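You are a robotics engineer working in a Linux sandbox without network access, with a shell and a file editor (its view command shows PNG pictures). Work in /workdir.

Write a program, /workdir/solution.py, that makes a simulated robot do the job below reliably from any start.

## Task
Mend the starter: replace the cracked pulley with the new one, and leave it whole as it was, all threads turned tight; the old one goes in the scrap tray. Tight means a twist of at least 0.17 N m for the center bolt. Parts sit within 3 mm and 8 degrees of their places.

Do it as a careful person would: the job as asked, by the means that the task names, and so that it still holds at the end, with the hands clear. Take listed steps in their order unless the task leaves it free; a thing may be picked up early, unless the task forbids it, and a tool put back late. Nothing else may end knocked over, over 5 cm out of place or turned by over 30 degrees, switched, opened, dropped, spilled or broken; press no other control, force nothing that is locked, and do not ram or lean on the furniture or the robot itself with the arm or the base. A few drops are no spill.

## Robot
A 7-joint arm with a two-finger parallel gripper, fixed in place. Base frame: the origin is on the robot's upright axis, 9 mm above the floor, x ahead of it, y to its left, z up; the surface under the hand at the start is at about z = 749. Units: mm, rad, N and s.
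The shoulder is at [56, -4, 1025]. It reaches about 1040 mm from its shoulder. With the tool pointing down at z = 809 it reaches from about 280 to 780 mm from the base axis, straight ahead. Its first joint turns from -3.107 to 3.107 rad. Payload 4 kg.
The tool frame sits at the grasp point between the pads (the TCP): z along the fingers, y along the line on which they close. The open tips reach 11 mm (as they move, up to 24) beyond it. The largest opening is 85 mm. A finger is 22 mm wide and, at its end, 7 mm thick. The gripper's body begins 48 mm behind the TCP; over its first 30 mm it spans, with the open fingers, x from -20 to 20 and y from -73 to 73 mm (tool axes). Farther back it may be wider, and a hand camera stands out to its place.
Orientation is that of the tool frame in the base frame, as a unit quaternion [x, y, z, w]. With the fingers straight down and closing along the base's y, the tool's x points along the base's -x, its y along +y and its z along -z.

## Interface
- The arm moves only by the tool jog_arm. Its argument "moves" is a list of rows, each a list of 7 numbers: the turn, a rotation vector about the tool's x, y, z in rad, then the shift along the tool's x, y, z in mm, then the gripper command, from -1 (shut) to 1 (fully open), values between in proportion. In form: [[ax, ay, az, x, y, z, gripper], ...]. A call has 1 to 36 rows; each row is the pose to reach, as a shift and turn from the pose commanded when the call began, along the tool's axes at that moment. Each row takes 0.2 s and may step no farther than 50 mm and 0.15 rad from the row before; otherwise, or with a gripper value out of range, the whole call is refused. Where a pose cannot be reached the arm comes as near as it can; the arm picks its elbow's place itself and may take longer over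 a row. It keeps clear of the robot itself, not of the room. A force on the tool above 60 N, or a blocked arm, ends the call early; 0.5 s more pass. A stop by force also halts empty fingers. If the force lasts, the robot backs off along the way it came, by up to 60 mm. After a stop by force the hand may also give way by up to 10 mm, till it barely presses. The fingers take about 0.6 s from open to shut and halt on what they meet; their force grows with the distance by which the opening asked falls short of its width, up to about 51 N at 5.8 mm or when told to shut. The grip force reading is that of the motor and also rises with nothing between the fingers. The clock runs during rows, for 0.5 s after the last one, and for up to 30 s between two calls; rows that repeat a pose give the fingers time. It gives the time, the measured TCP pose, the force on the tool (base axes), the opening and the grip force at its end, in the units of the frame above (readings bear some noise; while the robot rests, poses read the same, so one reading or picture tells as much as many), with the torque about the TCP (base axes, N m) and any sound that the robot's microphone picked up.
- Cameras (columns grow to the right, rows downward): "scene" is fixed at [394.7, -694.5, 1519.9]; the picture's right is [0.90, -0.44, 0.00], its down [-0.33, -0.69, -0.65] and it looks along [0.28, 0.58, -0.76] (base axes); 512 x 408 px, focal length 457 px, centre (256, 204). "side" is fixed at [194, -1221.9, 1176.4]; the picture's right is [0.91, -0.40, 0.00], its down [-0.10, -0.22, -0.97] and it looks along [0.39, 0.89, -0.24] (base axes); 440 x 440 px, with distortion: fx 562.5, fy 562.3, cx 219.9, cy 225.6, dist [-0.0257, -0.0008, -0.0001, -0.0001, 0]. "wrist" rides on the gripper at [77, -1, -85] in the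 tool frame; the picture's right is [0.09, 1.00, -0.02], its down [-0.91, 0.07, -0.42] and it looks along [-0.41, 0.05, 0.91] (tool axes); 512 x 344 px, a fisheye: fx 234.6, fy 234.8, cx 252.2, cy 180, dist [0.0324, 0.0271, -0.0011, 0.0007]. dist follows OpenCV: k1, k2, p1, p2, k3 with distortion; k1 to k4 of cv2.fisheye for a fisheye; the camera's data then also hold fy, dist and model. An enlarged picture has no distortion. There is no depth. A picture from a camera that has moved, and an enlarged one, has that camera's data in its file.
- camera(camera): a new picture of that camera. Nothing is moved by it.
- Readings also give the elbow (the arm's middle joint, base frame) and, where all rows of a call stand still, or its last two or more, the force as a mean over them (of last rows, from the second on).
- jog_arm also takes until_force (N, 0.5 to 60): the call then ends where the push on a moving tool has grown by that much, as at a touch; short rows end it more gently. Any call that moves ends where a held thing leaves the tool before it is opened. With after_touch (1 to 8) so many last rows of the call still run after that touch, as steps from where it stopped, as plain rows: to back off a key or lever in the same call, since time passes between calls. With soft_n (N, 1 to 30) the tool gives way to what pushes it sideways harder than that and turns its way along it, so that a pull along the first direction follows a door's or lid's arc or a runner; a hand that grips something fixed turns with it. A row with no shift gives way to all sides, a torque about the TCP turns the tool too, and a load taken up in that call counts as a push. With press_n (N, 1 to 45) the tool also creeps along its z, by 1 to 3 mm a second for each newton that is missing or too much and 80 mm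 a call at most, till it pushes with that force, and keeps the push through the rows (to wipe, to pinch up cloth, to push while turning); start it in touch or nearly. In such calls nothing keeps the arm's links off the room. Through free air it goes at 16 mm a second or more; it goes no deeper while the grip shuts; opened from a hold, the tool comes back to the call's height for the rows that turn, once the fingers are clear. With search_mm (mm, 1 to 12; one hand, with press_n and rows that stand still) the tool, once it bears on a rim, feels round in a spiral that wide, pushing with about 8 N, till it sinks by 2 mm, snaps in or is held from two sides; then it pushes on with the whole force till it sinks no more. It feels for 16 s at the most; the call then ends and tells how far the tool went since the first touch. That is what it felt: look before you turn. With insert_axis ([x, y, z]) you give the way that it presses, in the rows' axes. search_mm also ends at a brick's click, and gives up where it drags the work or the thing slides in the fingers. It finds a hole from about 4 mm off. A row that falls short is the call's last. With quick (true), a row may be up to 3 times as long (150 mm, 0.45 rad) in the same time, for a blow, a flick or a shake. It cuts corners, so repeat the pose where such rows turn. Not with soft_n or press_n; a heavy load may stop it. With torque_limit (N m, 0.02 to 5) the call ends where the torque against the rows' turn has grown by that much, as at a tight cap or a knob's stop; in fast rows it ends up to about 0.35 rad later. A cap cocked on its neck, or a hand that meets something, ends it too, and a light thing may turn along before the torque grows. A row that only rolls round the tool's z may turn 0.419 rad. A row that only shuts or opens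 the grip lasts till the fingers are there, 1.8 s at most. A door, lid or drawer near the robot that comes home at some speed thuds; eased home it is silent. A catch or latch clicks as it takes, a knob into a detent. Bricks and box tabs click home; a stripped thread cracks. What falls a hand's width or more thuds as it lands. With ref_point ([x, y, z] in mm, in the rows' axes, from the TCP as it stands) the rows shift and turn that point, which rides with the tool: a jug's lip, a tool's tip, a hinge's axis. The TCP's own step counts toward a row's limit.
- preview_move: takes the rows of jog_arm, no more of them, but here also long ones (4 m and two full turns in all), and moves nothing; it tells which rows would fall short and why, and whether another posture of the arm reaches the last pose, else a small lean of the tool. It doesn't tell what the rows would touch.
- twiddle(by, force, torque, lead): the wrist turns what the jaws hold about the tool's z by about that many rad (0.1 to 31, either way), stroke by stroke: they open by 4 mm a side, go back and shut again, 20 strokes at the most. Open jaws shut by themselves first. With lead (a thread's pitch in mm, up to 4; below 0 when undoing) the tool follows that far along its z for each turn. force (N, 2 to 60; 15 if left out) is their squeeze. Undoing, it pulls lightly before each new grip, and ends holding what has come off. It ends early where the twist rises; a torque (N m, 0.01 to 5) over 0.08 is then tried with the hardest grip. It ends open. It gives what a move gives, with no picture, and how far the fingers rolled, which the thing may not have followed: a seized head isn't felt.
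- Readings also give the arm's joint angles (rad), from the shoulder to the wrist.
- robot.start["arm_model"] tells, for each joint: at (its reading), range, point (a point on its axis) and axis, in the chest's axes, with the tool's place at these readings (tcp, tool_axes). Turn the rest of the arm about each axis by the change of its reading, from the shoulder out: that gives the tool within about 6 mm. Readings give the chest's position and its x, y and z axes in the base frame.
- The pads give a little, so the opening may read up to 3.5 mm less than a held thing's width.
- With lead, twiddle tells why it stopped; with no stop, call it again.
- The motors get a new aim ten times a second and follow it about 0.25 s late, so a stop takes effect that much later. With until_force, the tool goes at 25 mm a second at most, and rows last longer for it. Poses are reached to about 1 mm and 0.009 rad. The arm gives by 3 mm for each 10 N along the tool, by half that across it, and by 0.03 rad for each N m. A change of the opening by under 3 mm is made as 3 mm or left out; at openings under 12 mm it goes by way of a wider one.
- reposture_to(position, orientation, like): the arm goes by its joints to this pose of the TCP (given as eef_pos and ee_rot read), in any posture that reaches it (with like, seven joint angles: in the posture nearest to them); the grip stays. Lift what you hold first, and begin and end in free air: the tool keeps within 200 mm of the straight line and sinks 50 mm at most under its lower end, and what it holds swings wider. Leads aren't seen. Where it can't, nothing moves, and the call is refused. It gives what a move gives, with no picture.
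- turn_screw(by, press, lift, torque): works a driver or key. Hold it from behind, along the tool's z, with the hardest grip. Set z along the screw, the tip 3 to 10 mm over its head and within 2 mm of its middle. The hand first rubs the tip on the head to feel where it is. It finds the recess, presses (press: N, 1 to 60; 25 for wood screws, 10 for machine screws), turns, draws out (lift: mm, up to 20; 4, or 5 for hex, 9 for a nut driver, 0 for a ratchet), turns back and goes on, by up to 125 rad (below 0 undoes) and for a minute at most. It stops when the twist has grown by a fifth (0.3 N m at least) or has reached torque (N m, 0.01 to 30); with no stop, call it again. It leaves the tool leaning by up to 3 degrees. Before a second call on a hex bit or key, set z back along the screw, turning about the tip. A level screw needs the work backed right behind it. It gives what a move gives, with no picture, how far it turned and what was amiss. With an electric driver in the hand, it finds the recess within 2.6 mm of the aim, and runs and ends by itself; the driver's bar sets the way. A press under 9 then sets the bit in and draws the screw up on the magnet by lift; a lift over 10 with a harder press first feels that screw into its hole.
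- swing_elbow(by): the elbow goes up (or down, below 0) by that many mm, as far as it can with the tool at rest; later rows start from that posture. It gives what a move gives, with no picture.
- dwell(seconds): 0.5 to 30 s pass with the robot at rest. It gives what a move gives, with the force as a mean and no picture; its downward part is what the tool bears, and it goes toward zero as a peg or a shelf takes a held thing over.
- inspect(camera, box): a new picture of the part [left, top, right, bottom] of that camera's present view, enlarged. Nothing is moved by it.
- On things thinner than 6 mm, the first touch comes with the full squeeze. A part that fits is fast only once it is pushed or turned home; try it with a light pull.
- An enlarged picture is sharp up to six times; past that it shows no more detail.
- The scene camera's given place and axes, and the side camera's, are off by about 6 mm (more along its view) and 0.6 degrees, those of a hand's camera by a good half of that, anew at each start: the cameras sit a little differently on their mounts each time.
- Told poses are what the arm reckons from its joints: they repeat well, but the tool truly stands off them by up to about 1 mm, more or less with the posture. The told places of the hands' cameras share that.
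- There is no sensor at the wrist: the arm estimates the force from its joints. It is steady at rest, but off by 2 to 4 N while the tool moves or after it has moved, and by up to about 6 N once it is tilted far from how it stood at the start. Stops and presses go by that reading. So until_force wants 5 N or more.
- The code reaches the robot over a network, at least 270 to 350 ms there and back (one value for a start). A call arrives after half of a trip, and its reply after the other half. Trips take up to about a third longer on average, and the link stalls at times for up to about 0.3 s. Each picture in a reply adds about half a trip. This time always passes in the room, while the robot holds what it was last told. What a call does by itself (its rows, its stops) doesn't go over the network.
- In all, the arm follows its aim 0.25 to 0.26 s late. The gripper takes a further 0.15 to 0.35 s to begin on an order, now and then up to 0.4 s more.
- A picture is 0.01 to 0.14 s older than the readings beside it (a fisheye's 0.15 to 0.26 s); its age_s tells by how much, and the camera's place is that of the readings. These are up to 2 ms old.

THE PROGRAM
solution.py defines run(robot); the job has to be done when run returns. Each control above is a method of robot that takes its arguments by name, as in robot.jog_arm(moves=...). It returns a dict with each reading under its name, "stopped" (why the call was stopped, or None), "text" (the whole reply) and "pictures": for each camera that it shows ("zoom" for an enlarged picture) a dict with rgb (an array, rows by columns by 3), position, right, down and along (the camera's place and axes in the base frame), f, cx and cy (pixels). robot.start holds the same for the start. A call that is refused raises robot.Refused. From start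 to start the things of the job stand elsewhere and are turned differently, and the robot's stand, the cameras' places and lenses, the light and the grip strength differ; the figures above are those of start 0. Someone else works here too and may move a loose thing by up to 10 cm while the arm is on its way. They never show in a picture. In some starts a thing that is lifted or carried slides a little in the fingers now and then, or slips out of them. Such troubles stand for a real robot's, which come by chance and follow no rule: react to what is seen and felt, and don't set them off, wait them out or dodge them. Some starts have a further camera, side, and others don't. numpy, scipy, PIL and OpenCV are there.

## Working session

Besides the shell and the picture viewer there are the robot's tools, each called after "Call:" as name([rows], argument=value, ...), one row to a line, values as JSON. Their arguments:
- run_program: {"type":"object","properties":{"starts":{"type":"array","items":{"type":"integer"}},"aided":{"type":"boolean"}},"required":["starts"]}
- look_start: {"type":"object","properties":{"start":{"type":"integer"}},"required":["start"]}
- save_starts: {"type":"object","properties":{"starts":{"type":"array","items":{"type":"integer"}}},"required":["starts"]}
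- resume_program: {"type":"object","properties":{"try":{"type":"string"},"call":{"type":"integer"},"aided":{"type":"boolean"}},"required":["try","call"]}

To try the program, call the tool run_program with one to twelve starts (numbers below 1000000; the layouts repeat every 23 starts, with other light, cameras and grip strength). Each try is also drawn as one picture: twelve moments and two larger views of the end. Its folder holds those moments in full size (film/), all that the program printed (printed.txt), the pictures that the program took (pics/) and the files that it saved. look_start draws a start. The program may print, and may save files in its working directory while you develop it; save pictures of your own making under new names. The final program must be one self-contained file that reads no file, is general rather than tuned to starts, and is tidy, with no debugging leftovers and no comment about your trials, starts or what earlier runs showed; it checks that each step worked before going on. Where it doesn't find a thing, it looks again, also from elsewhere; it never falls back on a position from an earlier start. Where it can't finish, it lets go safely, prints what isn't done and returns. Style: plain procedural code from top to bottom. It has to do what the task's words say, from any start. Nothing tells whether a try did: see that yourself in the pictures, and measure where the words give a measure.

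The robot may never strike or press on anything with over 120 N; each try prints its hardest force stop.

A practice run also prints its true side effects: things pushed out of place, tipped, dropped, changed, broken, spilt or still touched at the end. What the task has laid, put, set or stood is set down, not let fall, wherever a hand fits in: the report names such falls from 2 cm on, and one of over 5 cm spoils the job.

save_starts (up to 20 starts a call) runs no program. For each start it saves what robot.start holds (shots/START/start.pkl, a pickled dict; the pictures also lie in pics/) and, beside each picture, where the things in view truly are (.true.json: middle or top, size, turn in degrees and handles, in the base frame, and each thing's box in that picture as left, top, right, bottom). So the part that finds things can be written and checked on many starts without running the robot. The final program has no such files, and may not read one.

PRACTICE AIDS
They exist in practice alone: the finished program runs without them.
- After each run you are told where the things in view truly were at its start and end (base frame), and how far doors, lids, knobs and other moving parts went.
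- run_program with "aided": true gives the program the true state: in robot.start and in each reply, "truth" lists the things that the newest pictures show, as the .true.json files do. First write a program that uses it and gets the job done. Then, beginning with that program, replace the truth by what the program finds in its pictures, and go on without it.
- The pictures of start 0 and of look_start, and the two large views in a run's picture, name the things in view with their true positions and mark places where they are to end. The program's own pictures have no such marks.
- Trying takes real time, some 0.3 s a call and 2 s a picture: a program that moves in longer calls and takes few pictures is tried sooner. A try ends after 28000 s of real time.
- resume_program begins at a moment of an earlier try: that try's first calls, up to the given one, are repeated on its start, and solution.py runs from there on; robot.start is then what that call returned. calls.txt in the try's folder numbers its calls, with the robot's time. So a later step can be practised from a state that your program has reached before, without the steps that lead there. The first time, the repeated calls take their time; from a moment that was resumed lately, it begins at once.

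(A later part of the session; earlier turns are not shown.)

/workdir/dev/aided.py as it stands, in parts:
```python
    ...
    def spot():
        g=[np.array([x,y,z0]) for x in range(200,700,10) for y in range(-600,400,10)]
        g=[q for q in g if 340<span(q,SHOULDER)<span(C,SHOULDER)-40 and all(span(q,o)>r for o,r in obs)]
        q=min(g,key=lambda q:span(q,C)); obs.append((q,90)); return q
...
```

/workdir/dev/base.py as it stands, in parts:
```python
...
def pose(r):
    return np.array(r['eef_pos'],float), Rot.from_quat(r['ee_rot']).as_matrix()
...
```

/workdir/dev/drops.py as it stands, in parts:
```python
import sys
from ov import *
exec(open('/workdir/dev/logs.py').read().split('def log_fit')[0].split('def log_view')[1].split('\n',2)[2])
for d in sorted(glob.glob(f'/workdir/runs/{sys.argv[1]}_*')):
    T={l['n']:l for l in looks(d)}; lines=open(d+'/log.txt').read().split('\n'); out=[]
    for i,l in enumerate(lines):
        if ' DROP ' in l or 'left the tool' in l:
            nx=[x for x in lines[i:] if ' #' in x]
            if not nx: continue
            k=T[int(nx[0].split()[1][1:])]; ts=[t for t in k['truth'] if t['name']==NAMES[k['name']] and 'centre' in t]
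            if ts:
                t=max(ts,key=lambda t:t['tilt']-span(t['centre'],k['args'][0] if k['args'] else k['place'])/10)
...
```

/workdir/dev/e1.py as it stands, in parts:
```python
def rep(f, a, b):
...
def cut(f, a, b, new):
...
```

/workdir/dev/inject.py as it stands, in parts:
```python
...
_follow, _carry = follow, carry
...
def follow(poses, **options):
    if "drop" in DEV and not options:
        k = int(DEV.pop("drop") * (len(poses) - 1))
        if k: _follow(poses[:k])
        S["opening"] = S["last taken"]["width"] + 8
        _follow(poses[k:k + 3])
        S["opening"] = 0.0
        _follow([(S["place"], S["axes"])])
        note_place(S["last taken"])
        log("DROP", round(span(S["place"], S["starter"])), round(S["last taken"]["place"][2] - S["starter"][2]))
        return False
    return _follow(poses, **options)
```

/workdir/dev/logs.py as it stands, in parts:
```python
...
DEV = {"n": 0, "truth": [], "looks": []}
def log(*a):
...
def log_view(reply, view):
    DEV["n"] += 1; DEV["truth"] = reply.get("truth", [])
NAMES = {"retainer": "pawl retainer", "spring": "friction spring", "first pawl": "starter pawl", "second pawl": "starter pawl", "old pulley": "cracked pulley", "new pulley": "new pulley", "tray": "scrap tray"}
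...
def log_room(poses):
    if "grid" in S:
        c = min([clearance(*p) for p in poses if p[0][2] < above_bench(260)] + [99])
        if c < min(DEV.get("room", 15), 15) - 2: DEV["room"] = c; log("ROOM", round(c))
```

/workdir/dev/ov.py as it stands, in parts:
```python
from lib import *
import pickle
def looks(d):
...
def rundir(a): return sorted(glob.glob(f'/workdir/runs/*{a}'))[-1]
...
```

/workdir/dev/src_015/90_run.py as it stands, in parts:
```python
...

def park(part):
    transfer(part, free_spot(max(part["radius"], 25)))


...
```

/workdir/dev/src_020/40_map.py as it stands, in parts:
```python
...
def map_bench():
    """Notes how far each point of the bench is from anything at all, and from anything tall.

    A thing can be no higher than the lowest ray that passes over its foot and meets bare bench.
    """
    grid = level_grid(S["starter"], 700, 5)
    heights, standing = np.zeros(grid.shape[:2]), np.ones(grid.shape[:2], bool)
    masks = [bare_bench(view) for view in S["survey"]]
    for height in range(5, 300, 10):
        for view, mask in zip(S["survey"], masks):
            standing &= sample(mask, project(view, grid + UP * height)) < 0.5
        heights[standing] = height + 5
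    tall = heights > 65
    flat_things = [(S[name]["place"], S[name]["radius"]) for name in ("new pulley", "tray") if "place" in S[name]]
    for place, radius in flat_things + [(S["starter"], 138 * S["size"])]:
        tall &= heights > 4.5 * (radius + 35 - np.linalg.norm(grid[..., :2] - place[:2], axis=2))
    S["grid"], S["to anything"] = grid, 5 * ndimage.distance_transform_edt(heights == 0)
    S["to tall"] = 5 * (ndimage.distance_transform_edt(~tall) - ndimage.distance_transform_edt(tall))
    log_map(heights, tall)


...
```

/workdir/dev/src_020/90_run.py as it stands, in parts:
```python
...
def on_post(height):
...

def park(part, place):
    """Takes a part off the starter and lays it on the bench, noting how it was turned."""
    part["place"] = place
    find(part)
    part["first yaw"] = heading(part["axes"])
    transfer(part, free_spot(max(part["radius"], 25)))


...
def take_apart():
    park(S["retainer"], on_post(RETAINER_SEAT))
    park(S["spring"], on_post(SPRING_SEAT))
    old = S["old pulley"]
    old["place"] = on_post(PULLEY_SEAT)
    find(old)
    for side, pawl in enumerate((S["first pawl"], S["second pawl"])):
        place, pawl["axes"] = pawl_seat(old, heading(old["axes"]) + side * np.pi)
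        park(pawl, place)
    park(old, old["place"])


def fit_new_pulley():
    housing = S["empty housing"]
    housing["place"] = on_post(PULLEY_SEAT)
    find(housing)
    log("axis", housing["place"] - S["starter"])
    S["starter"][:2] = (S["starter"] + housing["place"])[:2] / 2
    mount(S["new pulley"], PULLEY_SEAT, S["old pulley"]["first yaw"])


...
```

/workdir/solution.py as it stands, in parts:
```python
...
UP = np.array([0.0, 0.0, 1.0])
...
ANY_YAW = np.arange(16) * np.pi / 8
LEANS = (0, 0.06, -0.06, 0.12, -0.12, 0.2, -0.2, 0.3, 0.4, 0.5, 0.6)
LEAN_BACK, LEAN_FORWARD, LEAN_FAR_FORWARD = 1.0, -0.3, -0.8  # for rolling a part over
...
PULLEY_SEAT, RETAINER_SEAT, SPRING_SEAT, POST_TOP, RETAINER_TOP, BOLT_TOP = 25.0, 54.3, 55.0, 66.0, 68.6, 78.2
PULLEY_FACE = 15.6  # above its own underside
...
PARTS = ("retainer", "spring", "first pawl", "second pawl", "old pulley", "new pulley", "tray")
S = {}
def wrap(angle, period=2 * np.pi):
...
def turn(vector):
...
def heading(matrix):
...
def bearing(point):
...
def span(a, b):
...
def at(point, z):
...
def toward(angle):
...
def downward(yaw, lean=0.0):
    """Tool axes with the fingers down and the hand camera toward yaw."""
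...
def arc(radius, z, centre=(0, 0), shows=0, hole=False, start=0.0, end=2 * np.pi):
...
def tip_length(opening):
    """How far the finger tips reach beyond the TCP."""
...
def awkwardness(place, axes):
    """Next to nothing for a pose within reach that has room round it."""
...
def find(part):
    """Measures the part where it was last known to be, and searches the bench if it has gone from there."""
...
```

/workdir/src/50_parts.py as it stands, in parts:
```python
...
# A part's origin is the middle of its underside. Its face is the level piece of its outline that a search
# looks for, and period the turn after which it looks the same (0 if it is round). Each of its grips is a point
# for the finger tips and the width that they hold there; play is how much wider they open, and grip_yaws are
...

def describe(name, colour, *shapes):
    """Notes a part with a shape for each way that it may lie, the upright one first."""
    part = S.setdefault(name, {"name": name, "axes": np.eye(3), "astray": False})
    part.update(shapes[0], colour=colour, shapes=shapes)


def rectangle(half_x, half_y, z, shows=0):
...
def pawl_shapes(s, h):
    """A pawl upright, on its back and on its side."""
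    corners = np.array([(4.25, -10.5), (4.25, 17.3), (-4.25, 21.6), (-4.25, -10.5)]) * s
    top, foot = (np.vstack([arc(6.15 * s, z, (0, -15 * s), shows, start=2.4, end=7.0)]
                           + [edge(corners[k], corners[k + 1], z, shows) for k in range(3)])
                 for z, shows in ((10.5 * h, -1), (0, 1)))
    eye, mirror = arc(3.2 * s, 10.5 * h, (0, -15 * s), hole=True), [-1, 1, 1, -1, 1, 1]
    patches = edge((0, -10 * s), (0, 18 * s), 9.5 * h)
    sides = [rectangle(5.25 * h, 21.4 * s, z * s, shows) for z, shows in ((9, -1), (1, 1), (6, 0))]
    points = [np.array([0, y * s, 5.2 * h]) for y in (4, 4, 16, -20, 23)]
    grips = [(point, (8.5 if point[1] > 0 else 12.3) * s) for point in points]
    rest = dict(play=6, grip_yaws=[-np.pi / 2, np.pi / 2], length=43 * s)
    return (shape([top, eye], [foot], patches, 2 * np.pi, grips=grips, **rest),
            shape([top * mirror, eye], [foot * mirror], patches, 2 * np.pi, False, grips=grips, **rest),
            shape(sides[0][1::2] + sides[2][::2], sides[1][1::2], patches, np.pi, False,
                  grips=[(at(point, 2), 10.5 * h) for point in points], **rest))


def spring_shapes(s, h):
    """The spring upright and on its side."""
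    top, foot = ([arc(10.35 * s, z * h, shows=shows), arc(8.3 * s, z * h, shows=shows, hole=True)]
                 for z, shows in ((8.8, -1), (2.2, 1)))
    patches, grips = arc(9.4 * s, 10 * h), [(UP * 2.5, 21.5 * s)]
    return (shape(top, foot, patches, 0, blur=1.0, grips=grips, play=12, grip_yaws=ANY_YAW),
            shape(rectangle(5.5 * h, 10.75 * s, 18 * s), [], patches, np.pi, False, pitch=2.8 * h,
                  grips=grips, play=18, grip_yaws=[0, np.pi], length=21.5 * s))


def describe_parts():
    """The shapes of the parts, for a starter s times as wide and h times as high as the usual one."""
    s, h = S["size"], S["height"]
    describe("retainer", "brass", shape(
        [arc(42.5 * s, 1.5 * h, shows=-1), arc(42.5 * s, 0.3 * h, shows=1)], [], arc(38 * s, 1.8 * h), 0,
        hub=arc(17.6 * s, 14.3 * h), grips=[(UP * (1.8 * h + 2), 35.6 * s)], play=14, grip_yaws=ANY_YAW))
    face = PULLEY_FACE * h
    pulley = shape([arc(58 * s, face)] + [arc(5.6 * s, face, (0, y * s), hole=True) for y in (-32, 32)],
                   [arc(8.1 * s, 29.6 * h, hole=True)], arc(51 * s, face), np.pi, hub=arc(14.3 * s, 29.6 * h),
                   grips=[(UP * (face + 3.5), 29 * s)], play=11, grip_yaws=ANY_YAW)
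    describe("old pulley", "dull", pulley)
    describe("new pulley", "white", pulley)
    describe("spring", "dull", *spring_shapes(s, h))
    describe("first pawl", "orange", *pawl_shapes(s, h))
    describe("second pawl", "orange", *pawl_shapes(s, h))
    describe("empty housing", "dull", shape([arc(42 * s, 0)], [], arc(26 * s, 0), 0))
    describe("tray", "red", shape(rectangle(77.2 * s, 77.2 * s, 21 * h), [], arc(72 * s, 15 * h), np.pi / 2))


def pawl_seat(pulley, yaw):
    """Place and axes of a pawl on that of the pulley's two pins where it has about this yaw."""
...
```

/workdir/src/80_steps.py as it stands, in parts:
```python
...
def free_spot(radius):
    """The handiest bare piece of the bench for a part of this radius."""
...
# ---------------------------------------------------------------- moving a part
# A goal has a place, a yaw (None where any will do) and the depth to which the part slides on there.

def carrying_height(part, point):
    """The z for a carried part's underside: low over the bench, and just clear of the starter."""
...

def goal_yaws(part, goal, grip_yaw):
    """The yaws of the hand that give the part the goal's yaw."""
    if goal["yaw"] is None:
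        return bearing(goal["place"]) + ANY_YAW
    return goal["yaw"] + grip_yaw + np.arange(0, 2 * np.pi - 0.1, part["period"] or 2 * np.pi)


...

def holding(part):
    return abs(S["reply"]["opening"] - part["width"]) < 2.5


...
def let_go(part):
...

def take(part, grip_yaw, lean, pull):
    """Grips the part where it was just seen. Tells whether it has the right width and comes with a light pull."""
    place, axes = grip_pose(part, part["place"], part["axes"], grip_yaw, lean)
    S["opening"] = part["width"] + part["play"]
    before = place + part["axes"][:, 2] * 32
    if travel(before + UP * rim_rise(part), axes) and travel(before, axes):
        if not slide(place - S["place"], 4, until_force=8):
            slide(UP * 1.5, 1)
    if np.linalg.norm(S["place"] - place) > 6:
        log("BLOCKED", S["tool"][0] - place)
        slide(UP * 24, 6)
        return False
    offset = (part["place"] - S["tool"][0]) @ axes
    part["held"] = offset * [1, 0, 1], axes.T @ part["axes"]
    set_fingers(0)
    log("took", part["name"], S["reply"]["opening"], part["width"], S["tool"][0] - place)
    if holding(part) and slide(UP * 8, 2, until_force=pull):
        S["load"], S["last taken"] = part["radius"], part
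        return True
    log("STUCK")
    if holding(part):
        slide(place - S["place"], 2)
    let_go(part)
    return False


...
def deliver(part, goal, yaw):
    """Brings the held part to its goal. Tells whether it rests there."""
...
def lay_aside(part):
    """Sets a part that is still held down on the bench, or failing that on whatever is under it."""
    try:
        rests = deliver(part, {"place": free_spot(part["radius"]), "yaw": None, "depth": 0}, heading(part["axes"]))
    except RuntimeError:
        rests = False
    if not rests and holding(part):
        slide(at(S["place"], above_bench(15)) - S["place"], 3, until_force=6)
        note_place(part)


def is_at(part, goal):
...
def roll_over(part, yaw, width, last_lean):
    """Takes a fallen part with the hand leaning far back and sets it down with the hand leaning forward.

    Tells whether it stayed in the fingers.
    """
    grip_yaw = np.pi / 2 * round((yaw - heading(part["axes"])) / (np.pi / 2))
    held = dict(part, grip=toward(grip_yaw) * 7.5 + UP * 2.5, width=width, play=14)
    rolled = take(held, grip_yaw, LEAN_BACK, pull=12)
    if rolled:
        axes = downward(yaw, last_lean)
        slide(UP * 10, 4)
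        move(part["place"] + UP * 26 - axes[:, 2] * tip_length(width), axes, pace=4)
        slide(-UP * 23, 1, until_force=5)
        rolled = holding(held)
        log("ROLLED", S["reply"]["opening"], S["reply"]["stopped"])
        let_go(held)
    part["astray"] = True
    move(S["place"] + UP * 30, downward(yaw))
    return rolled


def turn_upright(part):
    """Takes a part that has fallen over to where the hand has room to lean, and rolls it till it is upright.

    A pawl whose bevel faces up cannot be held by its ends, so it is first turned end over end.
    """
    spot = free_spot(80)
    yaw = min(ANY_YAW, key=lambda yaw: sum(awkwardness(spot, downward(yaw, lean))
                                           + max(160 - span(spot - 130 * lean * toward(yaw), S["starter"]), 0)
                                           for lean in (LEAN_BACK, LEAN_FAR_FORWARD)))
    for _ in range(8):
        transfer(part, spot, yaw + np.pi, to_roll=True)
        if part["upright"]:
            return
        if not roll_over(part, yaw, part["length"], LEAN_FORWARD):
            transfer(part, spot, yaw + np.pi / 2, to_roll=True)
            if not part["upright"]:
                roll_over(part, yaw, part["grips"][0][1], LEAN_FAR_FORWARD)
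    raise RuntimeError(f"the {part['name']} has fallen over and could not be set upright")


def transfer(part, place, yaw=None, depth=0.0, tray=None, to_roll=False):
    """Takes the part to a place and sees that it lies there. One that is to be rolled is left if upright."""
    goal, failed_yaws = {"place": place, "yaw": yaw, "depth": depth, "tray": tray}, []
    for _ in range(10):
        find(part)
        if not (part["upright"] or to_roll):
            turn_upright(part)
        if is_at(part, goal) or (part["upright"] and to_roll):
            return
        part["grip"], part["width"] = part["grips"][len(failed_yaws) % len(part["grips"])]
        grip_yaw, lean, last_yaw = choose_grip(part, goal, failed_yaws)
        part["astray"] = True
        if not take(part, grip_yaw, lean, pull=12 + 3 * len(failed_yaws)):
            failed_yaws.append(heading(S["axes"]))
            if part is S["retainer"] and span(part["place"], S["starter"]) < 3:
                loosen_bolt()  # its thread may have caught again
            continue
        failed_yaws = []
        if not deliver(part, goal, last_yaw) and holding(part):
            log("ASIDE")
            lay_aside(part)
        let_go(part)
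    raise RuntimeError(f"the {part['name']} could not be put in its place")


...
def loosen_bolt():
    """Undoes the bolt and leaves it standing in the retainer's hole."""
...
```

View /workdir/dev/a.png

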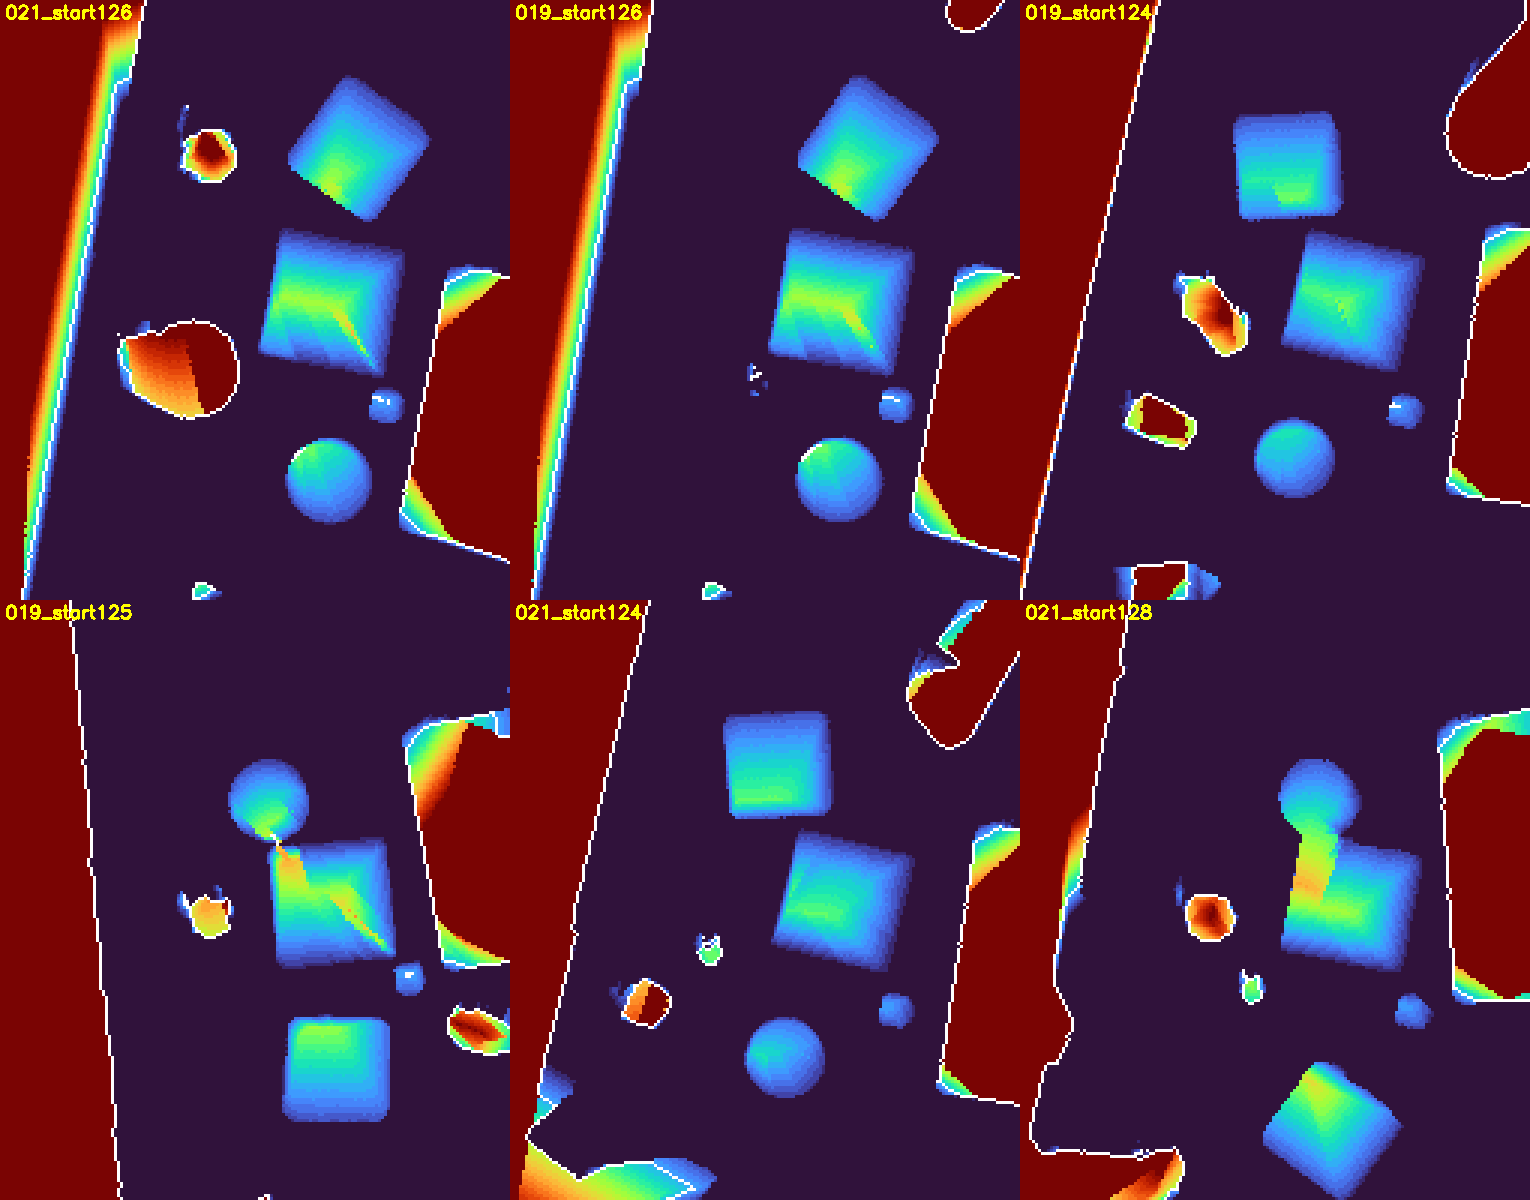

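```bash
cd /workdir/dev; python3 - <<'EOF'
from ov import *
print([(t['name'],t['centre'],t['size']) for t in looks(rundir('019_start126'))[2]['truth'] if 'centre' in t and t['size'][2]>45])
from e1 import *
F='40_map.py'
cut(F,"    tall = heights > 65","        tall &= heights",'''    tall = heights > 60 + 12 * np.minimum(ndimage.distance_transform_edt(heights), 3)
    flat_things = [(S["new pulley"]["place"], 83), (S["tray"]["place"], 99), (S["starter"], 138)]
    for place, radius in flat_things:
''')
rep(F,"4.5 * (radius + 35 -","4.5 * (radius * S[\"size\"] + 35 -")

F='50_parts.py'
cut(F,"# looks for, and period","def describe(",'''# looks for, period the turn after which it looks the same (0 if it is round), and its bumps are further
# points on which a finger could land.

def shape(face, more, patches, period, upright=True, pitch=0, bumps=(), **rest):
    face = np.vstack(face)
    return dict(face=face, outline=np.vstack([face, *more]), bumps=np.vstack([face, *bumps])[:, :3],
                radius=np.hypot(face[:, 0], face[:, 1]).max(), patches=patches[:, :3],
                period=period, upright=upright, pitch=pitch, **rest)


def grips(points, width, play, yaws, shifts=(0,), plain=True):
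    """Ways to hold a part: the finger tips near one of points, round this width, the hand at one of yaws.

    They open wider by play beforehand. Grips that aren't plain only serve to get the part out of a tight spot.
    """
    return [dict(grip=point + shift * toward(yaw), width=width, play=play, grip_yaw=yaw, plain=plain)
            for point in points for yaw in yaws for shift in shifts]


''')
cut(F,"    points = [np.array([0, y * s, 5.2","def spring_shapes",'''    middle, near_point, point, by_eye = np.array([(0, y * s, 5.2 * h) for y in (4, 16, 23, -21)])
    across, low = [-np.pi / 2, np.pi / 2], [toward(np.pi / 2) * y * s + UP * 2.5 for y in (0, 14, -14, 22, -22)]
    ends = grips([UP * 4], 43 * s, 8, [0, np.pi], (0, 8, -8), plain=False)
    flat = (grips([middle], 8.5 * s, 6, across) + grips([near_point, point], 8.5 * s, 5, across, plain=False)
            + grips([by_eye], 12.3 * s, 5, across, plain=False) + ends)
    on_side = grips(low[:1], 10.5 * h, 7, across) + grips(low, 10.5 * h, 5, across, plain=False) + ends
    return (shape([top, eye], [foot], patches, 2 * np.pi, grips=flat, length=43 * s),
            shape([top * mirror, eye], [foot * mirror], patches, 2 * np.pi, False, grips=flat),
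            shape(sides[0][1::2] + sides[2][::2], sides[1][1::2], patches, np.pi, False, grips=on_side))


''')
cut(F,"    patches, grips = arc(9.4","def describe_parts",'''    patches, low = arc(9.4 * s, 10 * h), [UP * 2.5]
    upright = grips(low, 21.5 * s, 12, ANY_YAW) + grips(low, 21.5 * s, 6, ANY_YAW, (0, 6, -6), plain=False)
    on_side = (grips(low, 21.5 * s, 18, [0, np.pi]) + grips(low, 21.5 * s, 8, [0, np.pi], (0, 9, -9), plain=False)
               + grips(low, 11 * h, 12, [-np.pi / 2, np.pi / 2], (0, 7, -7, 14, -14), plain=False))
    return (shape(top, foot, patches, 0, blur=1.0, grips=upright, length=21.5 * s),
            shape(rectangle(5.5 * h, 10.75 * s, 18 * s), [], patches, np.pi, False, pitch=2.8 * h, grips=on_side))


''')
cut(F,'    describe("retainer"','    describe("old pulley"','''    hub = arc(17.6 * s, 14.3 * h)
    describe("retainer", "brass", shape(
        [arc(42.5 * s, 1.5 * h, shows=-1), arc(42.5 * s, 0.3 * h, shows=1)], [], arc(38 * s, 1.8 * h), 0,
        hub=hub, bumps=[hub], grips=grips([UP * (1.8 * h + 2)], 35.6 * s, 14, ANY_YAW)))
    face, hub = PULLEY_FACE * h, arc(14.3 * s, 29.6 * h)
    pins = [arc(2.6 * s, face + 10 * h, (35 * side, -12.65 * side)) for side in (s, -s)]
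    pulley = shape([arc(58 * s, face)] + [arc(5.6 * s, face, (0, y * s), hole=True) for y in (-32, 32)],
                   [arc(8.1 * s, 29.6 * h, hole=True)], arc(51 * s, face), np.pi,
                   hub=hub, bumps=[hub, *pins], grips=grips([UP * (face + 3.5)], 29 * s, 11, ANY_YAW))
''')
rep(F,'''    describe("empty housing", "dull", shape([arc(42 * s, 0)], [], arc(26 * s, 0), 0))''','''    wall, post = arc(74 * s, 12.5 * h), arc(7.6 * s, (POST_TOP - PULLEY_SEAT) * h)
    describe("housing", "dull", shape([arc(42 * s, 0)], [], arc(26 * s, 0), 0, bumps=[wall, post]))''')

F='80_steps.py'
cut(F,"def goal_yaws(","def holding(",'''def goal_yaws(part, goal):
    """The yaws with which the part may be left at the goal."""
    if goal["yaw"] is None:
        return ANY_YAW
    return goal["yaw"] + np.arange(0, 2 * np.pi - 0.1, part["period"] or 2 * np.pi)


def grip_pose(grip, place, axes, lean):
    """The tool's pose that has this grip on a part with this pose."""
    tool_axes = axes @ downward(grip["grip_yaw"], lean)
    tips = place + axes @ (grip["grip"] + UP * 7 * abs(lean))
    return tips - tool_axes[:, 2] * tip_length(grip["width"]), tool_axes


def finger_room(part, grip):
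    """The least room between the open fingers and the things round the part."""
    others = [S[name] for name in (*PARTS, "housing") if name != part["name"] and "place" in S[name]]
    points = np.vstack([other["bumps"] @ other["axes"].T + other["place"] for other in others])
    place, axes = grip_pose(grip, part["place"], part["axes"], 0)
    x, y, z = ((points - place) @ axes).T
    above, aside = tip_length(grip["width"]) - z, abs(y) - grip["width"] / 2
    return np.max([abs(x) - 11 - 0.1 * above, -above, -aside, aside - grip["play"] / 2 - 7 - 0.2 * above], axis=0).min()


def choose_grip(part, goal, failed_grips):
    """The grip and the hand's lean with which to take the part, and the part's yaw at the goal."""
    def drawback(grip):
        alike = [np.cos(grip["grip_yaw"] - failed["grip_yaw"]) ** 8 for failed in failed_grips
                 if span(grip["grip"], failed["grip"]) < 4]
        return 4 * max(2 - finger_room(part, grip), 0) ** 2 + 6 * sum(alike) + (0 if grip["plain"] else 8)

    def cost(grip, place, axes, lean):
        return awkwardness(*grip_pose(grip, at(place, carrying_height(part, place)), axes, lean))

    ranked = sorted(((drawback(grip), grip) for grip in part["grips"]), key=lambda entry: entry[0])
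    least, best = np.inf, None
    for lean in LEANS:
        for taking, grip in ranked:
            if taking + 30 * abs(lean) > least:
                break
            taking += 30 * abs(lean) + cost(grip, part["place"], part["axes"], lean)
            first = wrap(heading(part["axes"]) + grip["grip_yaw"] - bearing(part["place"]))
            for yaw in goal_yaws(part, goal):
                roll = wrap(yaw + grip["grip_yaw"] - bearing(goal["place"])) - first
                total = taking + cost(grip, goal["place"], turn(UP * yaw), lean) + 0.3 * abs(roll)
                if total < least:
                    least, best = total, (grip, lean, yaw)
    log("grip", least, best[0]["grip"], best[0]["grip_yaw"], best[0]["plain"], finger_room(part, best[0]), *best[1:])
    return best


''')
rep(F,"def take(part, grip_yaw, lean, pull):","def take(part, lean, pull):")
rep(F,'grip_pose(part, part["place"], part["axes"], grip_yaw, lean)','grip_pose(part, part["place"], part["axes"], lean)')
rep(F,"+ UP * 2.5, width=width, play=14)\n    rolled = take(held, grip_yaw, LEAN_BACK","+ UP * 2.5, grip_yaw=grip_yaw, width=width, play=14)\n    rolled = take(held, LEAN_BACK")
rep(F,'part["grips"][0][1]','part["grips"][0]["width"]')
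rep(F,'''        rests = deliver(part, {"place": free_spot(part["radius"]), "yaw": None, "depth": 0}, heading(part["axes"]))''','''        rests = deliver(part, {"place": free_spot(part["radius"]), "depth": 0, "tray": None}, heading(part["axes"]))''')
cut(F,"    goal, failed_yaws = {","    raise RuntimeError(f\"the {part['name']} could not be put",'''    goal, failed_grips = {"place": place, "yaw": yaw, "depth": depth, "tray": tray}, []
    for _ in range(12):
        find(part)
        if not (part["upright"] or to_roll):
            turn_upright(part)
        if is_at(part, goal) or (part["upright"] and to_roll):
            return
        grip, lean, last_yaw = choose_grip(part, goal, failed_grips)
        part.update(grip, astray=True)
        if not take(part, lean, pull=12 + 2 * len(failed_grips)):
            failed_grips.append(grip)
            if part is S["retainer"] and span(part["place"], S["starter"]) < 3:
                loosen_bolt()  # its thread may have caught again
            continue
        failed_grips = []
        arrived = (grip["plain"] or not depth) and deliver(part, goal, last_yaw)
        if holding(part) and not arrived:
            log("ASIDE")
            lay_aside(part)
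        let_go(part)
''')
rep(F,"# A goal has a place, a yaw (None where any will do) and the depth to which the part slides on there.","# A goal has a place, a yaw (None where any will do), the depth to which the part slides on there,\n# and the tray if it lies in that.")
F='90_run.py'
rep(F,'''    park(S["retainer"], on_post(RETAINER_SEAT))
    park(S["spring"], on_post(SPRING_SEAT))
    old = S["old pulley"]
    old["place"] = on_post(PULLEY_SEAT)
    find(old)
    for side, pawl in enumerate((S["first pawl"], S["second pawl"])):
        place, pawl["axes"] = pawl_seat(old, heading(old["axes"]) + side * np.pi)
        park(pawl, place)
    park(old, old["place"])
''','''    old, pawls = S["old pulley"], (S["first pawl"], S["second pawl"])
    park(S["retainer"])
    S["spring"]["place"] = on_post(SPRING_SEAT)
    old["place"] = S["housing"]["place"] = on_post(PULLEY_SEAT)
    find(old)
    for side, pawl in enumerate(pawls):
        pawl["place"], pawl["axes"] = pawl_seat(old, heading(old["axes"]) + side * np.pi)
    for part in (S["spring"], *pawls, old):
        park(part)
''')
rep(F,'''def park(part, place):''','''def park(part):''')
rep(F,'''    part["place"] = place
    find(part)''','''    find(part)''')
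rep(F,'''    housing = S["empty housing"]
    housing["place"] = on_post(PULLEY_SEAT)
''','''    housing = S["housing"]
''')
s=open('inject.py').read().replace("if k: _follow(poses[:k])","if k and not _follow(poses[:k]): return False"); open('inject.py','w').write(s)
s=open('logs.py').read().replace('''if c < min(DEV.get("room", 15), 15) - 2: DEV["room"] = c; log("ROOM", round(c))''','''if c < 8 and S["reply"]["time_s"] > DEV.get("room", 0) + 25: DEV["room"] = S["reply"]["time_s"]; log("ROOM", round(c))''')
s=s.replace('''DEV["truth"] = reply.get("truth", [])''','''DEV["truth"] = reply.get("truth", []); moved()''')+'''def moved():
    seen = DEV.setdefault("others", {})
    for t in DEV["truth"]:
        if "centre" in t and t["name"] not in (*NAMES.values(), "center bolt", "cover bolt"):
            if span(seen.setdefault(t["name"], t["centre"]), t["centre"]) > 1.5: log("MOVED", round(span(seen[t["name"]], t["centre"])), t["name"]); seen[t["name"]] = t["centre"]
'''
open('logs.py','w').write(s)
EOF
cd ..; dev/build.sh; cat dev/inject.py >> solution.py; echo 'SEED = 1; DROPS = {"spring": 1, "first pawl": 0.5, "second pawl": 0.5}' >> solution.py
```

```text
[('spark plug socket', [521.0, 48.0, 841.0], [29.0, 29.0, 98.0]), ('leaflet', [917.0, 90.0, 927.0], [430.0, 197.0, 272.0])]
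1395 solution.py
```

Call:
run_program(starts=[121,122,123,126,127,129,130,142], aided=true)

```text
start 121: the program ran to its end; ended at 1494 s after 488 calls; force stops 0; side effects: none; picture: runs/022_start121/film.png
truly, at the start (base frame, mm): new pulley middle [627.0, 31.0, 722.0], turned -121.0 degrees; starter pawl middle [635.0, -386.0, 754.0], turned -95.0 degrees; starter pawl middle [636.0, -313.0, 754.0], turned 85.0 degrees; pawl retainer middle [636.0, -349.0, 769.0], turned -95.0 degrees; center bolt middle [636.0, -349.0, 773.0], turned -95.0 degrees; cracked pulley middle [636.0, -349.0, 747.0], turned -95.0 degrees; scrap tray top [561.0, -573.0, 710.0], turned -102.0 degrees
truly, at the end (base frame, mm): new pulley middle [635.0, -350.0, 747.0], turned -95.0 degrees; starter pawl middle [635.0, -386.0, 754.0], turned -94.0 degrees; starter pawl middle [635.0, -313.0, 754.0], turned 86.0 degrees; pawl retainer middle [636.0, -349.0, 769.0], turned -95.0 degrees; center bolt middle [636.0, -349.0, 773.0], turned -93.0 degrees; cracked pulley middle [561.0, -571.0, 726.0], turned -158.0 degrees; scrap tray top [561.0, -573.0, 710.0], turned -102.0 degrees; scrap tray middle [561.0, -573.0, 718.0], turned -102.0 degrees
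The starter is mended and the cracked pulley lies in the scrap tray.

start 122: the program ran to its end; ended at 2431 s after 868 calls; force stops 0; side effects: none; picture: runs/022_start122/film.png
truly, at the start (base frame, mm): new pulley middle [203.0, -665.0, 743.0], turned 97.0 degrees; starter pawl middle [429.0, -573.0, 777.0], turned -139.0 degrees; starter pawl middle [479.0, -523.0, 777.0], turned 41.0 degrees; pawl retainer middle [454.0, -548.0, 793.0], turned -139.0 degrees; center bolt middle [454.0, -548.0, 798.0], turned -139.0 degrees; cracked pulley middle [454.0, -548.0, 770.0], turned -139.0 degrees; scrap tray top [646.0, -334.0, 731.0], turned -117.0 degrees; brake fluid bottle middle [442.0, -126.0, 844.0], turned 31.0 degrees
truly, at the end (base frame, mm): new pulley middle [454.0, -548.0, 770.0], turned 42.0 degrees; starter pawl middle [429.0, -574.0, 777.0], turned -139.0 degrees; starter pawl middle [478.0, -523.0, 777.0], turned 42.0 degrees; pawl retainer middle [455.0, -548.0, 793.0], turned -139.0 degrees; center bolt middle [454.0, -548.0, 798.0], turned -42.0 degrees; cracked pulley middle [647.0, -335.0, 747.0], turned -135.0 degrees; scrap tray top [646.0, -334.0, 731.0], turned -117.0 degrees; scrap tray middle [646.0, -334.0, 738.0], turned -117.0 degrees; brake fluid bottle middle [443.0, -126.0, 844.0], turned 31.0 degrees; cover gasket middle [957.0, -169.0, 740.0], turned -139.0 degrees; spark plug middle [921.0, -9.0, 781.0], turned -139.0 degrees
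truly, parts that move: brown parts box lid flap turns from 90 (shut) to 0 (open) degrees: 0 at the start, 0 to 0 on the way, 0 at the end
The starter is mended and the cracked pulley lies in the scrap tray.

start 123: the program ran to its end; ended at 1724 s after 554 calls; force stops 0; side effects: none; picture: runs/022_start123/film.png
truly, at the start (base frame, mm): new pulley middle [675.0, 22.0, 676.0], turned 31.0 degrees; starter pawl middle [688.0, -300.0, 704.0], turned -88.0 degrees; pawl retainer middle [685.0, -268.0, 718.0], turned -88.0 degrees; center bolt middle [685.0, -268.0, 722.0], turned -88.0 degrees; cracked pulley middle [685.0, -268.0, 699.0], turned -88.0 degrees; scrap tray top [625.0, -461.0, 667.0], turned -76.0 degrees; chain lube can middle [371.0, -379.0, 744.0], turned -108.0 degrees
truly, at the end (base frame, mm): new pulley middle [685.0, -268.0, 699.0], turned 92.0 degrees; starter pawl middle [688.0, -300.0, 704.0], turned -89.0 degrees; pawl retainer middle [685.0, -268.0, 718.0], turned -88.0 degrees; center bolt middle [685.0, -268.0, 722.0], turned 27.0 degrees; cracked pulley middle [625.0, -461.0, 680.0], turned -90.0 degrees; scrap tray top [625.0, -461.0, 667.0], turned -76.0 degrees; scrap tray middle [625.0, -461.0, 673.0], turned -76.0 degrees; leaflet middle [912.0, -373.0, 786.0], turned -87.0 degrees; chain lube can middle [371.0, -379.0, 744.0], turned -108.0 degrees; paint can middle [510.0, -757.0, 736.0], turned 157.0 degrees
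The starter is mended and the cracked pulley lies in the scrap tray.

start 126: the program ran to its end; ended at 1272 s after 453 calls; force stops 0; side effects: none; picture: runs/022_start126/film.png
truly, at the start (base frame, mm): new pulley middle [656.0, 207.0, 807.0], turned 89.0 degrees; starter pawl middle [672.0, -125.0, 839.0], turned -79.0 degrees; starter pawl middle [652.0, -51.0, 839.0], turned 101.0 degrees; pawl retainer middle [662.0, -88.0, 855.0], turned -79.0 degrees; center bolt middle [662.0, -88.0, 859.0], turned -79.0 degrees; cracked pulley middle [662.0, -88.0, 833.0], turned -79.0 degrees; scrap tray top [704.0, -341.0, 796.0], turned -54.0 degrees; spray can middle [446.0, -152.0, 893.0], turned -150.0 degrees; paint can middle [429.0, 24.0, 872.0], turned 41.0 degrees
truly, at the end (base frame, mm): new pulley middle [662.0, -88.0, 833.0], turned 100.0 degrees; starter pawl middle [671.0, -125.0, 839.0], turned -80.0 degrees; starter pawl middle [654.0, -51.0, 839.0], turned 100.0 degrees; pawl retainer middle [662.0, -88.0, 855.0], turned -79.0 degrees; center bolt middle [662.0, -88.0, 859.0], turned 36.0 degrees; cracked pulley middle [703.0, -341.0, 811.0], turned -113.0 degrees; scrap tray top [704.0, -341.0, 796.0], turned -54.0 degrees; scrap tray middle [704.0, -341.0, 803.0], turned -54.0 degrees; spray can middle [446.0, -152.0, 893.0], turned -150.0 degrees; paint can middle [429.0, 24.0, 872.0], turned 41.0 degrees
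The starter is mended and the cracked pulley lies in the scrap tray.

start 127: the program ran to its end; ended at 1893 s after 674 calls; force stops 0; side effects: none; picture: runs/022_start127/film.png
truly, at the start (base frame, mm): new pulley middle [493.0, -314.0, 747.0], turned -18.0 degrees; starter pawl middle [357.0, -556.0, 777.0], turned -129.0 degrees; starter pawl middle [396.0, -500.0, 777.0], turned 51.0 degrees; pawl retainer middle [377.0, -528.0, 791.0], turned -129.0 degrees; center bolt middle [377.0, -528.0, 795.0], turned -129.0 degrees; cracked pulley middle [377.0, -528.0, 770.0], turned -129.0 degrees; scrap tray top [230.0, -662.0, 737.0], turned -144.0 degrees; spray can middle [291.0, -237.0, 825.0], turned 58.0 degrees; paint can middle [152.0, -377.0, 806.0], turned 125.0 degrees
truly, at the end (base frame, mm): new pulley middle [377.0, -528.0, 770.0], turned 51.0 degrees; starter pawl middle [617.0, -258.0, 738.0], turned 45.0 degrees; starter pawl middle [366.0, -455.0, 744.0], turned 109.0 degrees; friction spring middle [443.0, -408.0, 738.0], turned -110.0 degrees; pawl retainer middle [526.0, -163.0, 740.0], turned -84.0 degrees; center bolt middle [526.0, -163.0, 745.0], turned 161.0 degrees; cracked pulley middle [537.0, -13.0, 747.0], turned -90.0 degrees; scrap tray top [230.0, -662.0, 737.0], turned -144.0 degrees; paint can middle [152.0, -377.0, 806.0], turned 125.0 degrees; spray can middle [291.0, -237.0, 825.0], turned 58.0 degrees; scrap tray middle [230.0, -662.0, 743.0], turned -144.0 degrees; leaflet middle [504.0, -722.0, 856.0], turned -134.0 degrees
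Stopped, because the first pawl could not be put in its place. Not done: putting the pawls, the spring and the retainer back; tightening the center bolt; laying the cracked pulley in the scrap tray

start 129: the program ran to its end; ended at 1432 s after 494 calls; force stops 0; side effects: none; picture: runs/022_start129/film.png
truly, at the start (base frame, mm): new pulley middle [304.0, -477.0, 753.0], turned -85.0 degrees; starter pawl middle [544.0, -439.0, 784.0], turned -102.0 degrees; starter pawl middle [553.0, -369.0, 784.0], turned 78.0 degrees; pawl retainer middle [548.0, -404.0, 799.0], turned -102.0 degrees; center bolt middle [548.0, -404.0, 803.0], turned -102.0 degrees; cracked pulley middle [548.0, -404.0, 778.0], turned -102.0 degrees; scrap tray top [713.0, -98.0, 742.0], turned -73.0 degrees
truly, at the end (base frame, mm): new pulley middle [549.0, -404.0, 778.0], turned -102.0 degrees; starter pawl middle [544.0, -439.0, 784.0], turned -103.0 degrees; starter pawl middle [554.0, -369.0, 784.0], turned 78.0 degrees; pawl retainer middle [548.0, -404.0, 799.0], turned -102.0 degrees; center bolt middle [548.0, -404.0, 803.0], turned -11.0 degrees; cracked pulley middle [713.0, -98.0, 757.0], turned -68.0 degrees; scrap tray top [713.0, -98.0, 742.0], turned -73.0 degrees; scrap tray middle [713.0, -98.0, 749.0], turned -73.0 degrees; cover gasket middle [698.0, 146.0, 747.0], turned -102.0 degrees; spark plug middle [596.0, 235.0, 786.0], turned -102.0 degrees; cover bolt middle [605.0, 280.0, 760.0], turned -102.0 degrees; valve cover middle [784.0, 302.0, 773.0], turned -91.0 degrees; cover bolt middle [615.0, 325.0, 760.0], turned -102.0 degrees
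The starter is mended and the cracked pulley lies in the scrap tray.

start 130: the program ran to its end; ended at 1513 s after 513 calls; force stops 0; side effects: none; picture: runs/022_start130/film.png
truly, at the start (base frame, mm): new pulley middle [377.0, -425.0, 711.0], turned -98.0 degrees; starter pawl middle [602.0, -387.0, 743.0], turned -104.0 degrees; starter pawl middle [615.0, -314.0, 743.0], turned 76.0 degrees; pawl retainer middle [609.0, -350.0, 759.0], turned -104.0 degrees; center bolt middle [609.0, -350.0, 763.0], turned -104.0 degrees; cracked pulley middle [609.0, -350.0, 736.0], turned -104.0 degrees; scrap tray top [661.0, -100.0, 699.0], turned -98.0 degrees; spark plug socket middle [365.0, -124.0, 742.0], turned 136.0 degrees; scrap tray middle [661.0, -100.0, 706.0], turned -98.0 degrees; leaflet middle [858.0, -391.0, 824.0], turned -104.0 degrees
truly, at the end (base frame, mm): new pulley middle [609.0, -351.0, 736.0], turned -105.0 degrees; starter pawl middle [602.0, -387.0, 743.0], turned -105.0 degrees; starter pawl middle [616.0, -314.0, 743.0], turned 75.0 degrees; pawl retainer middle [610.0, -350.0, 759.0], turned -104.0 degrees; center bolt middle [609.0, -350.0, 763.0], turned 54.0 degrees; cracked pulley middle [661.0, -100.0, 715.0], turned -90.0 degrees; scrap tray top [661.0, -100.0, 699.0], turned -98.0 degrees; scrap tray middle [661.0, -100.0, 706.0], turned -98.0 degrees; spark plug socket middle [365.0, -124.0, 742.0], turned 136.0 degrees; leaflet middle [858.0, -391.0, 824.0], turned -104.0 degrees; cover gasket middle [790.0, 209.0, 708.0], turned -104.0 degrees
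The starter is mended and the cracked pulley lies in the scrap tray.

start 142: the program ran to its end; ended at 1917 s after 623 calls; force stops 0; side effects: none; picture: runs/022_start142/film.png
truly, at the start (base frame, mm): new pulley middle [638.0, -324.0, 743.0], turned -13.0 degrees; starter pawl middle [661.0, -135.0, 772.0], turned -94.0 degrees; starter pawl middle [661.0, -70.0, 772.0], turned 86.0 degrees; pawl retainer middle [661.0, -103.0, 786.0], turned -94.0 degrees; center bolt middle [661.0, -103.0, 789.0], turned -94.0 degrees; cracked pulley middle [661.0, -103.0, 766.0], turned -94.0 degrees; scrap tray top [615.0, 124.0, 733.0], turned -92.0 degrees; scrap tray middle [615.0, 124.0, 740.0], turned -92.0 degrees
truly, at the end (base frame, mm): new pulley middle [661.0, -103.0, 766.0], turned -95.0 degrees; starter pawl middle [661.0, -136.0, 772.0], turned -93.0 degrees; starter pawl middle [661.0, -70.0, 772.0], turned 85.0 degrees; pawl retainer middle [661.0, -102.0, 786.0], turned -95.0 degrees; center bolt middle [661.0, -103.0, 789.0], turned -73.0 degrees; cracked pulley middle [616.0, 125.0, 747.0], turned -68.0 degrees; scrap tray top [615.0, 124.0, 733.0], turned -92.0 degrees; scrap tray middle [615.0, 124.0, 740.0], turned -92.0 degrees; kitchen roll middle [835.0, 351.0, 839.0], turned 82.0 degrees; cover gasket middle [739.0, 467.0, 738.0], turned -94.0 degrees; spark plug middle [617.0, 546.0, 776.0], turned -94.0 degrees
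The starter is mended and the cracked pulley lies in the scrap tray.
```

```bash
cd /workdir; python3 dev/sum.py 022 | cut -c1-900; cd dev; python3 drops.py 022
```

```text
121 OK :: cal4/2 h1.018 s1.049 off |ret |spr DROP 176 49 SEAR #13spr=0.0 |spr |fir DROP 86 68 SEAR #21fir=0.0 SEAR |fir DROP 337 43 SEAR |fir ROLLED 45.2 stopped  SEAR |fir |sec |old |new L40 p0:30 p2:0 |fir |sec |spr DROP 189 47 SEAR |spr |ret TIGHT ROOM 2 |old
122 OK :: cal4/5 h1.071 s0.993 off |ret |spr DROP 37 79 SEAR #14spr=0.0 |spr L-2 |fir |sec <595.9'heard: thud'] [336.8, -529.4, 818.6] 51.3> DROP 118 66 SEAR |sec L1 p0:1 <697.5'the forearm leant on something, up to 70 N', 'hardest press of base, trunk or arm so far: 69 N', 'stops so fa> <698.8'hardest press of base, trunk or arm so far: 69 N', 'stops so far: 1'] [126.6, -457.8, 772.8] 57.4> BLOCKED [ 4.51 -1.82 <700.5'hardest press of base, trunk or arm so far: 69 N', 'stops so far: 1'] [126.8, -457.6, 797.2] 57.4> <703.8'hardest press of base, trunk or arm so far: 69 N', 'stops so far: 1'] [126.6, -458.1, 826.7] 57.4> SEAR <706.4'hardest press of base, trunk or arm so far: 69 N', 'stops so far: 1'] [124.5, -409.5, 836.1] 85.1> <728.4'hardest press of base, trunk or arm so far: 69 N', 'stops so far: 1'] [143.0, -416.2, 812.8] 85.1> <729.8'hardest press of base, trunk or arm so far: 69 N
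123 OK :: cal4/4 h0.887 s0.92 off |ret |spr DROP 52 62 SEAR SEAR |spr DROP 146 54 SEAR #17spr=0.0 |spr L1 p0:1 |fir DROP 27 68 SEAR SEAR #30fir=0.43 |fir L1 p0:1 |fir ROLLED 39.7 None SEAR |fir ROLLED 40.0 None SEAR |fir |sec |old |new |fir ASIDE |fir |sec L4 p0:4 p2:0 |spr L8 p0:9 p2:0 |ret ROOM -3 ROOM -1 ROOM -3 TIGHT |old
126 OK :: cal4/3 h1.032 s1.089 off |ret |spr DROP 165 43 SEAR |fir |sec |old |new |fir DROP 92 62 SEAR #33fir=0.0 |fir |sec L10 p0:1 |spr DROP 20 78 SEAR SEAR BLOCKED [-0.46 0.74  SEAR |spr ASIDE #50spr=0.58 #50slid L2 p0:2 |spr |ret TIGHT |old
127 Stopped, because the first pawl could not be put in its place :: cal4/11 h0.939 s0.973 off |ret |spr DROP 95 50 SEAR |spr L3 p0:3 |fir |sec DROP 40 71 SEAR SEAR #29sec=0.33 #32sec=0.35 #33sec=0.0 #35sec=0.44 #38sec=0.35 #39sec=0.0 #40sec=0.0 #43sec=0.35 #46sec=0.59 BLOCKED [ 0.13 0.22  SEAR #49sec=0.52 |sec(W38.1) STUCK SEAR |sec DROP 525 43 SEAR #53sec=0.0 #56sec=0.53 |sec |sec ROLLED 41.9 None SEAR |sec |sec ROLLED 41.6 None SEAR |sec ROLLED 41.6 stopped  SEAR |sec |old |new L36 p0:27 p2:0 |fir DROP 75 62 SEAR |fir(W0.0) STUCK SEAR |fir(W0.0) STUCK SEAR BLOCKED [-0.79 -3.68 SEAR #90fir=0.55 BLOCKED [-0.53 -1.7  SEAR BLOCKED [-0.23 -0.02 SEAR |fir(W37.1) STUCK SEAR BLOCKED [ 1.64 -1.82 SEAR BLOCKED [-0.15 -0.19 SEAR BLOCKED [-0.05 -0.47 SEAR BLOCKED [ 0.05 0.24  SEAR BLOCKED [ 1.86 -1.13 TROU
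129 OK :: cal4/4 h0.984 s1.006 off |ret |spr DROP 176 42 SEAR |spr #16spr=0.59 L3 p0:3 |fir |sec DROP 15 74 SEAR |sec(W38.9) STUCK SEAR |sec |old |new L11 p0:0 |fir L9 p0:0 |sec DROP 237 45 SEAR |sec L9 p0:0 |spr DROP 62 64 SEAR #50spr=0.45 #52spr=0.34 #55spr=0.18 |spr |ret TIGHT |old
130 OK :: <3.7'out of reach, approached as far as the arm can: row 8 (row 8: joint 6 at its end (1 is at the shoulder); shor> cal4/5 h1.041 s1.061 off |ret |spr DROP 173 48 SEAR SEAR #15spr=0.22 |spr DROP 91 48 SEAR |spr |fir |sec |old |new |fir DROP 138 55 SEAR |fir |sec DROP 125 67 SEAR |sec |sec ROLLED 46.0 None SEAR |sec ROLLED 46.0 None SEAR |sec |spr |ret TIGHT |old
142 OK :: cal4/4 h0.912 s0.927 off |ret |spr DROP 69 58 SEAR |spr |fir DROP 131 53 SEAR #22fir=0.44 |fir |sec #30slid |old |new <712.3'stopped in row 5: the held thing left the tool; the commanded pose is now the measured one'] [639.1, -324.1, > STUCK SEAR |new |fir(W0.0) STUCK SEAR #44fir=0.0 |fir DROP 112 59 SEAR |fir(W0.0) STUCK SEAR BLOCKED [-0.4 0.46 5 SEAR |fir ASIDE |fir |sec DROP 193 46 SEAR |sec |sec ROLLED 40.0 None SEAR |sec ROLLED 40.5 None SEAR |sec L9 p0:9 p2:-0 |spr DROP 52 64 SEAR |spr |ret <1737.9'out of reach, approached as far as the arm can: row 2 (row 2: joint 7 at its end (1 is at the shoulder); shor> TIGHT |old
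121 fir 86 68>r154 z-2 t90; fir 337 43>r329 z-2 t90
122 spr 37 79>r41 z45 t180; sec 118 66>r152 z1 t180; fir 103 60>r125 z-1 t90; spr 37 78>r69 z39 t180
123 spr 52 62>r33 z33 t90; fir 27 68>r47 z37 t180
126 spr 165 43>r158 z0 t0; fir 92 62>r170 z0 t0; spr 20 78>r34 z54 t0
127 spr 95 50>r54 z38 t0; sec 40 71>r21 z37 t58; sec 525 43>r487 z-2 t90; fir 75 62>r94 z6 t0
129 spr 176 42>r168 z-0 t0; sec 15 74>r23 z40 t0; sec 237 45>r248 z-0 t0; spr 62 64>r156 z-0 t0
130 spr 173 48>r147 z-5 t90; fir 138 55>r160 z0 t0; sec 125 67>r133 z0 t180
142 spr 69 58>r38 z37 t0; fir 131 53>r147 z0 t0; new ['stopped>r221 z0 t0; fir 112 59>r128 z0 t0; sec 193 46>r215 z0 t180; spr 52 64>r102 z4 t12
```

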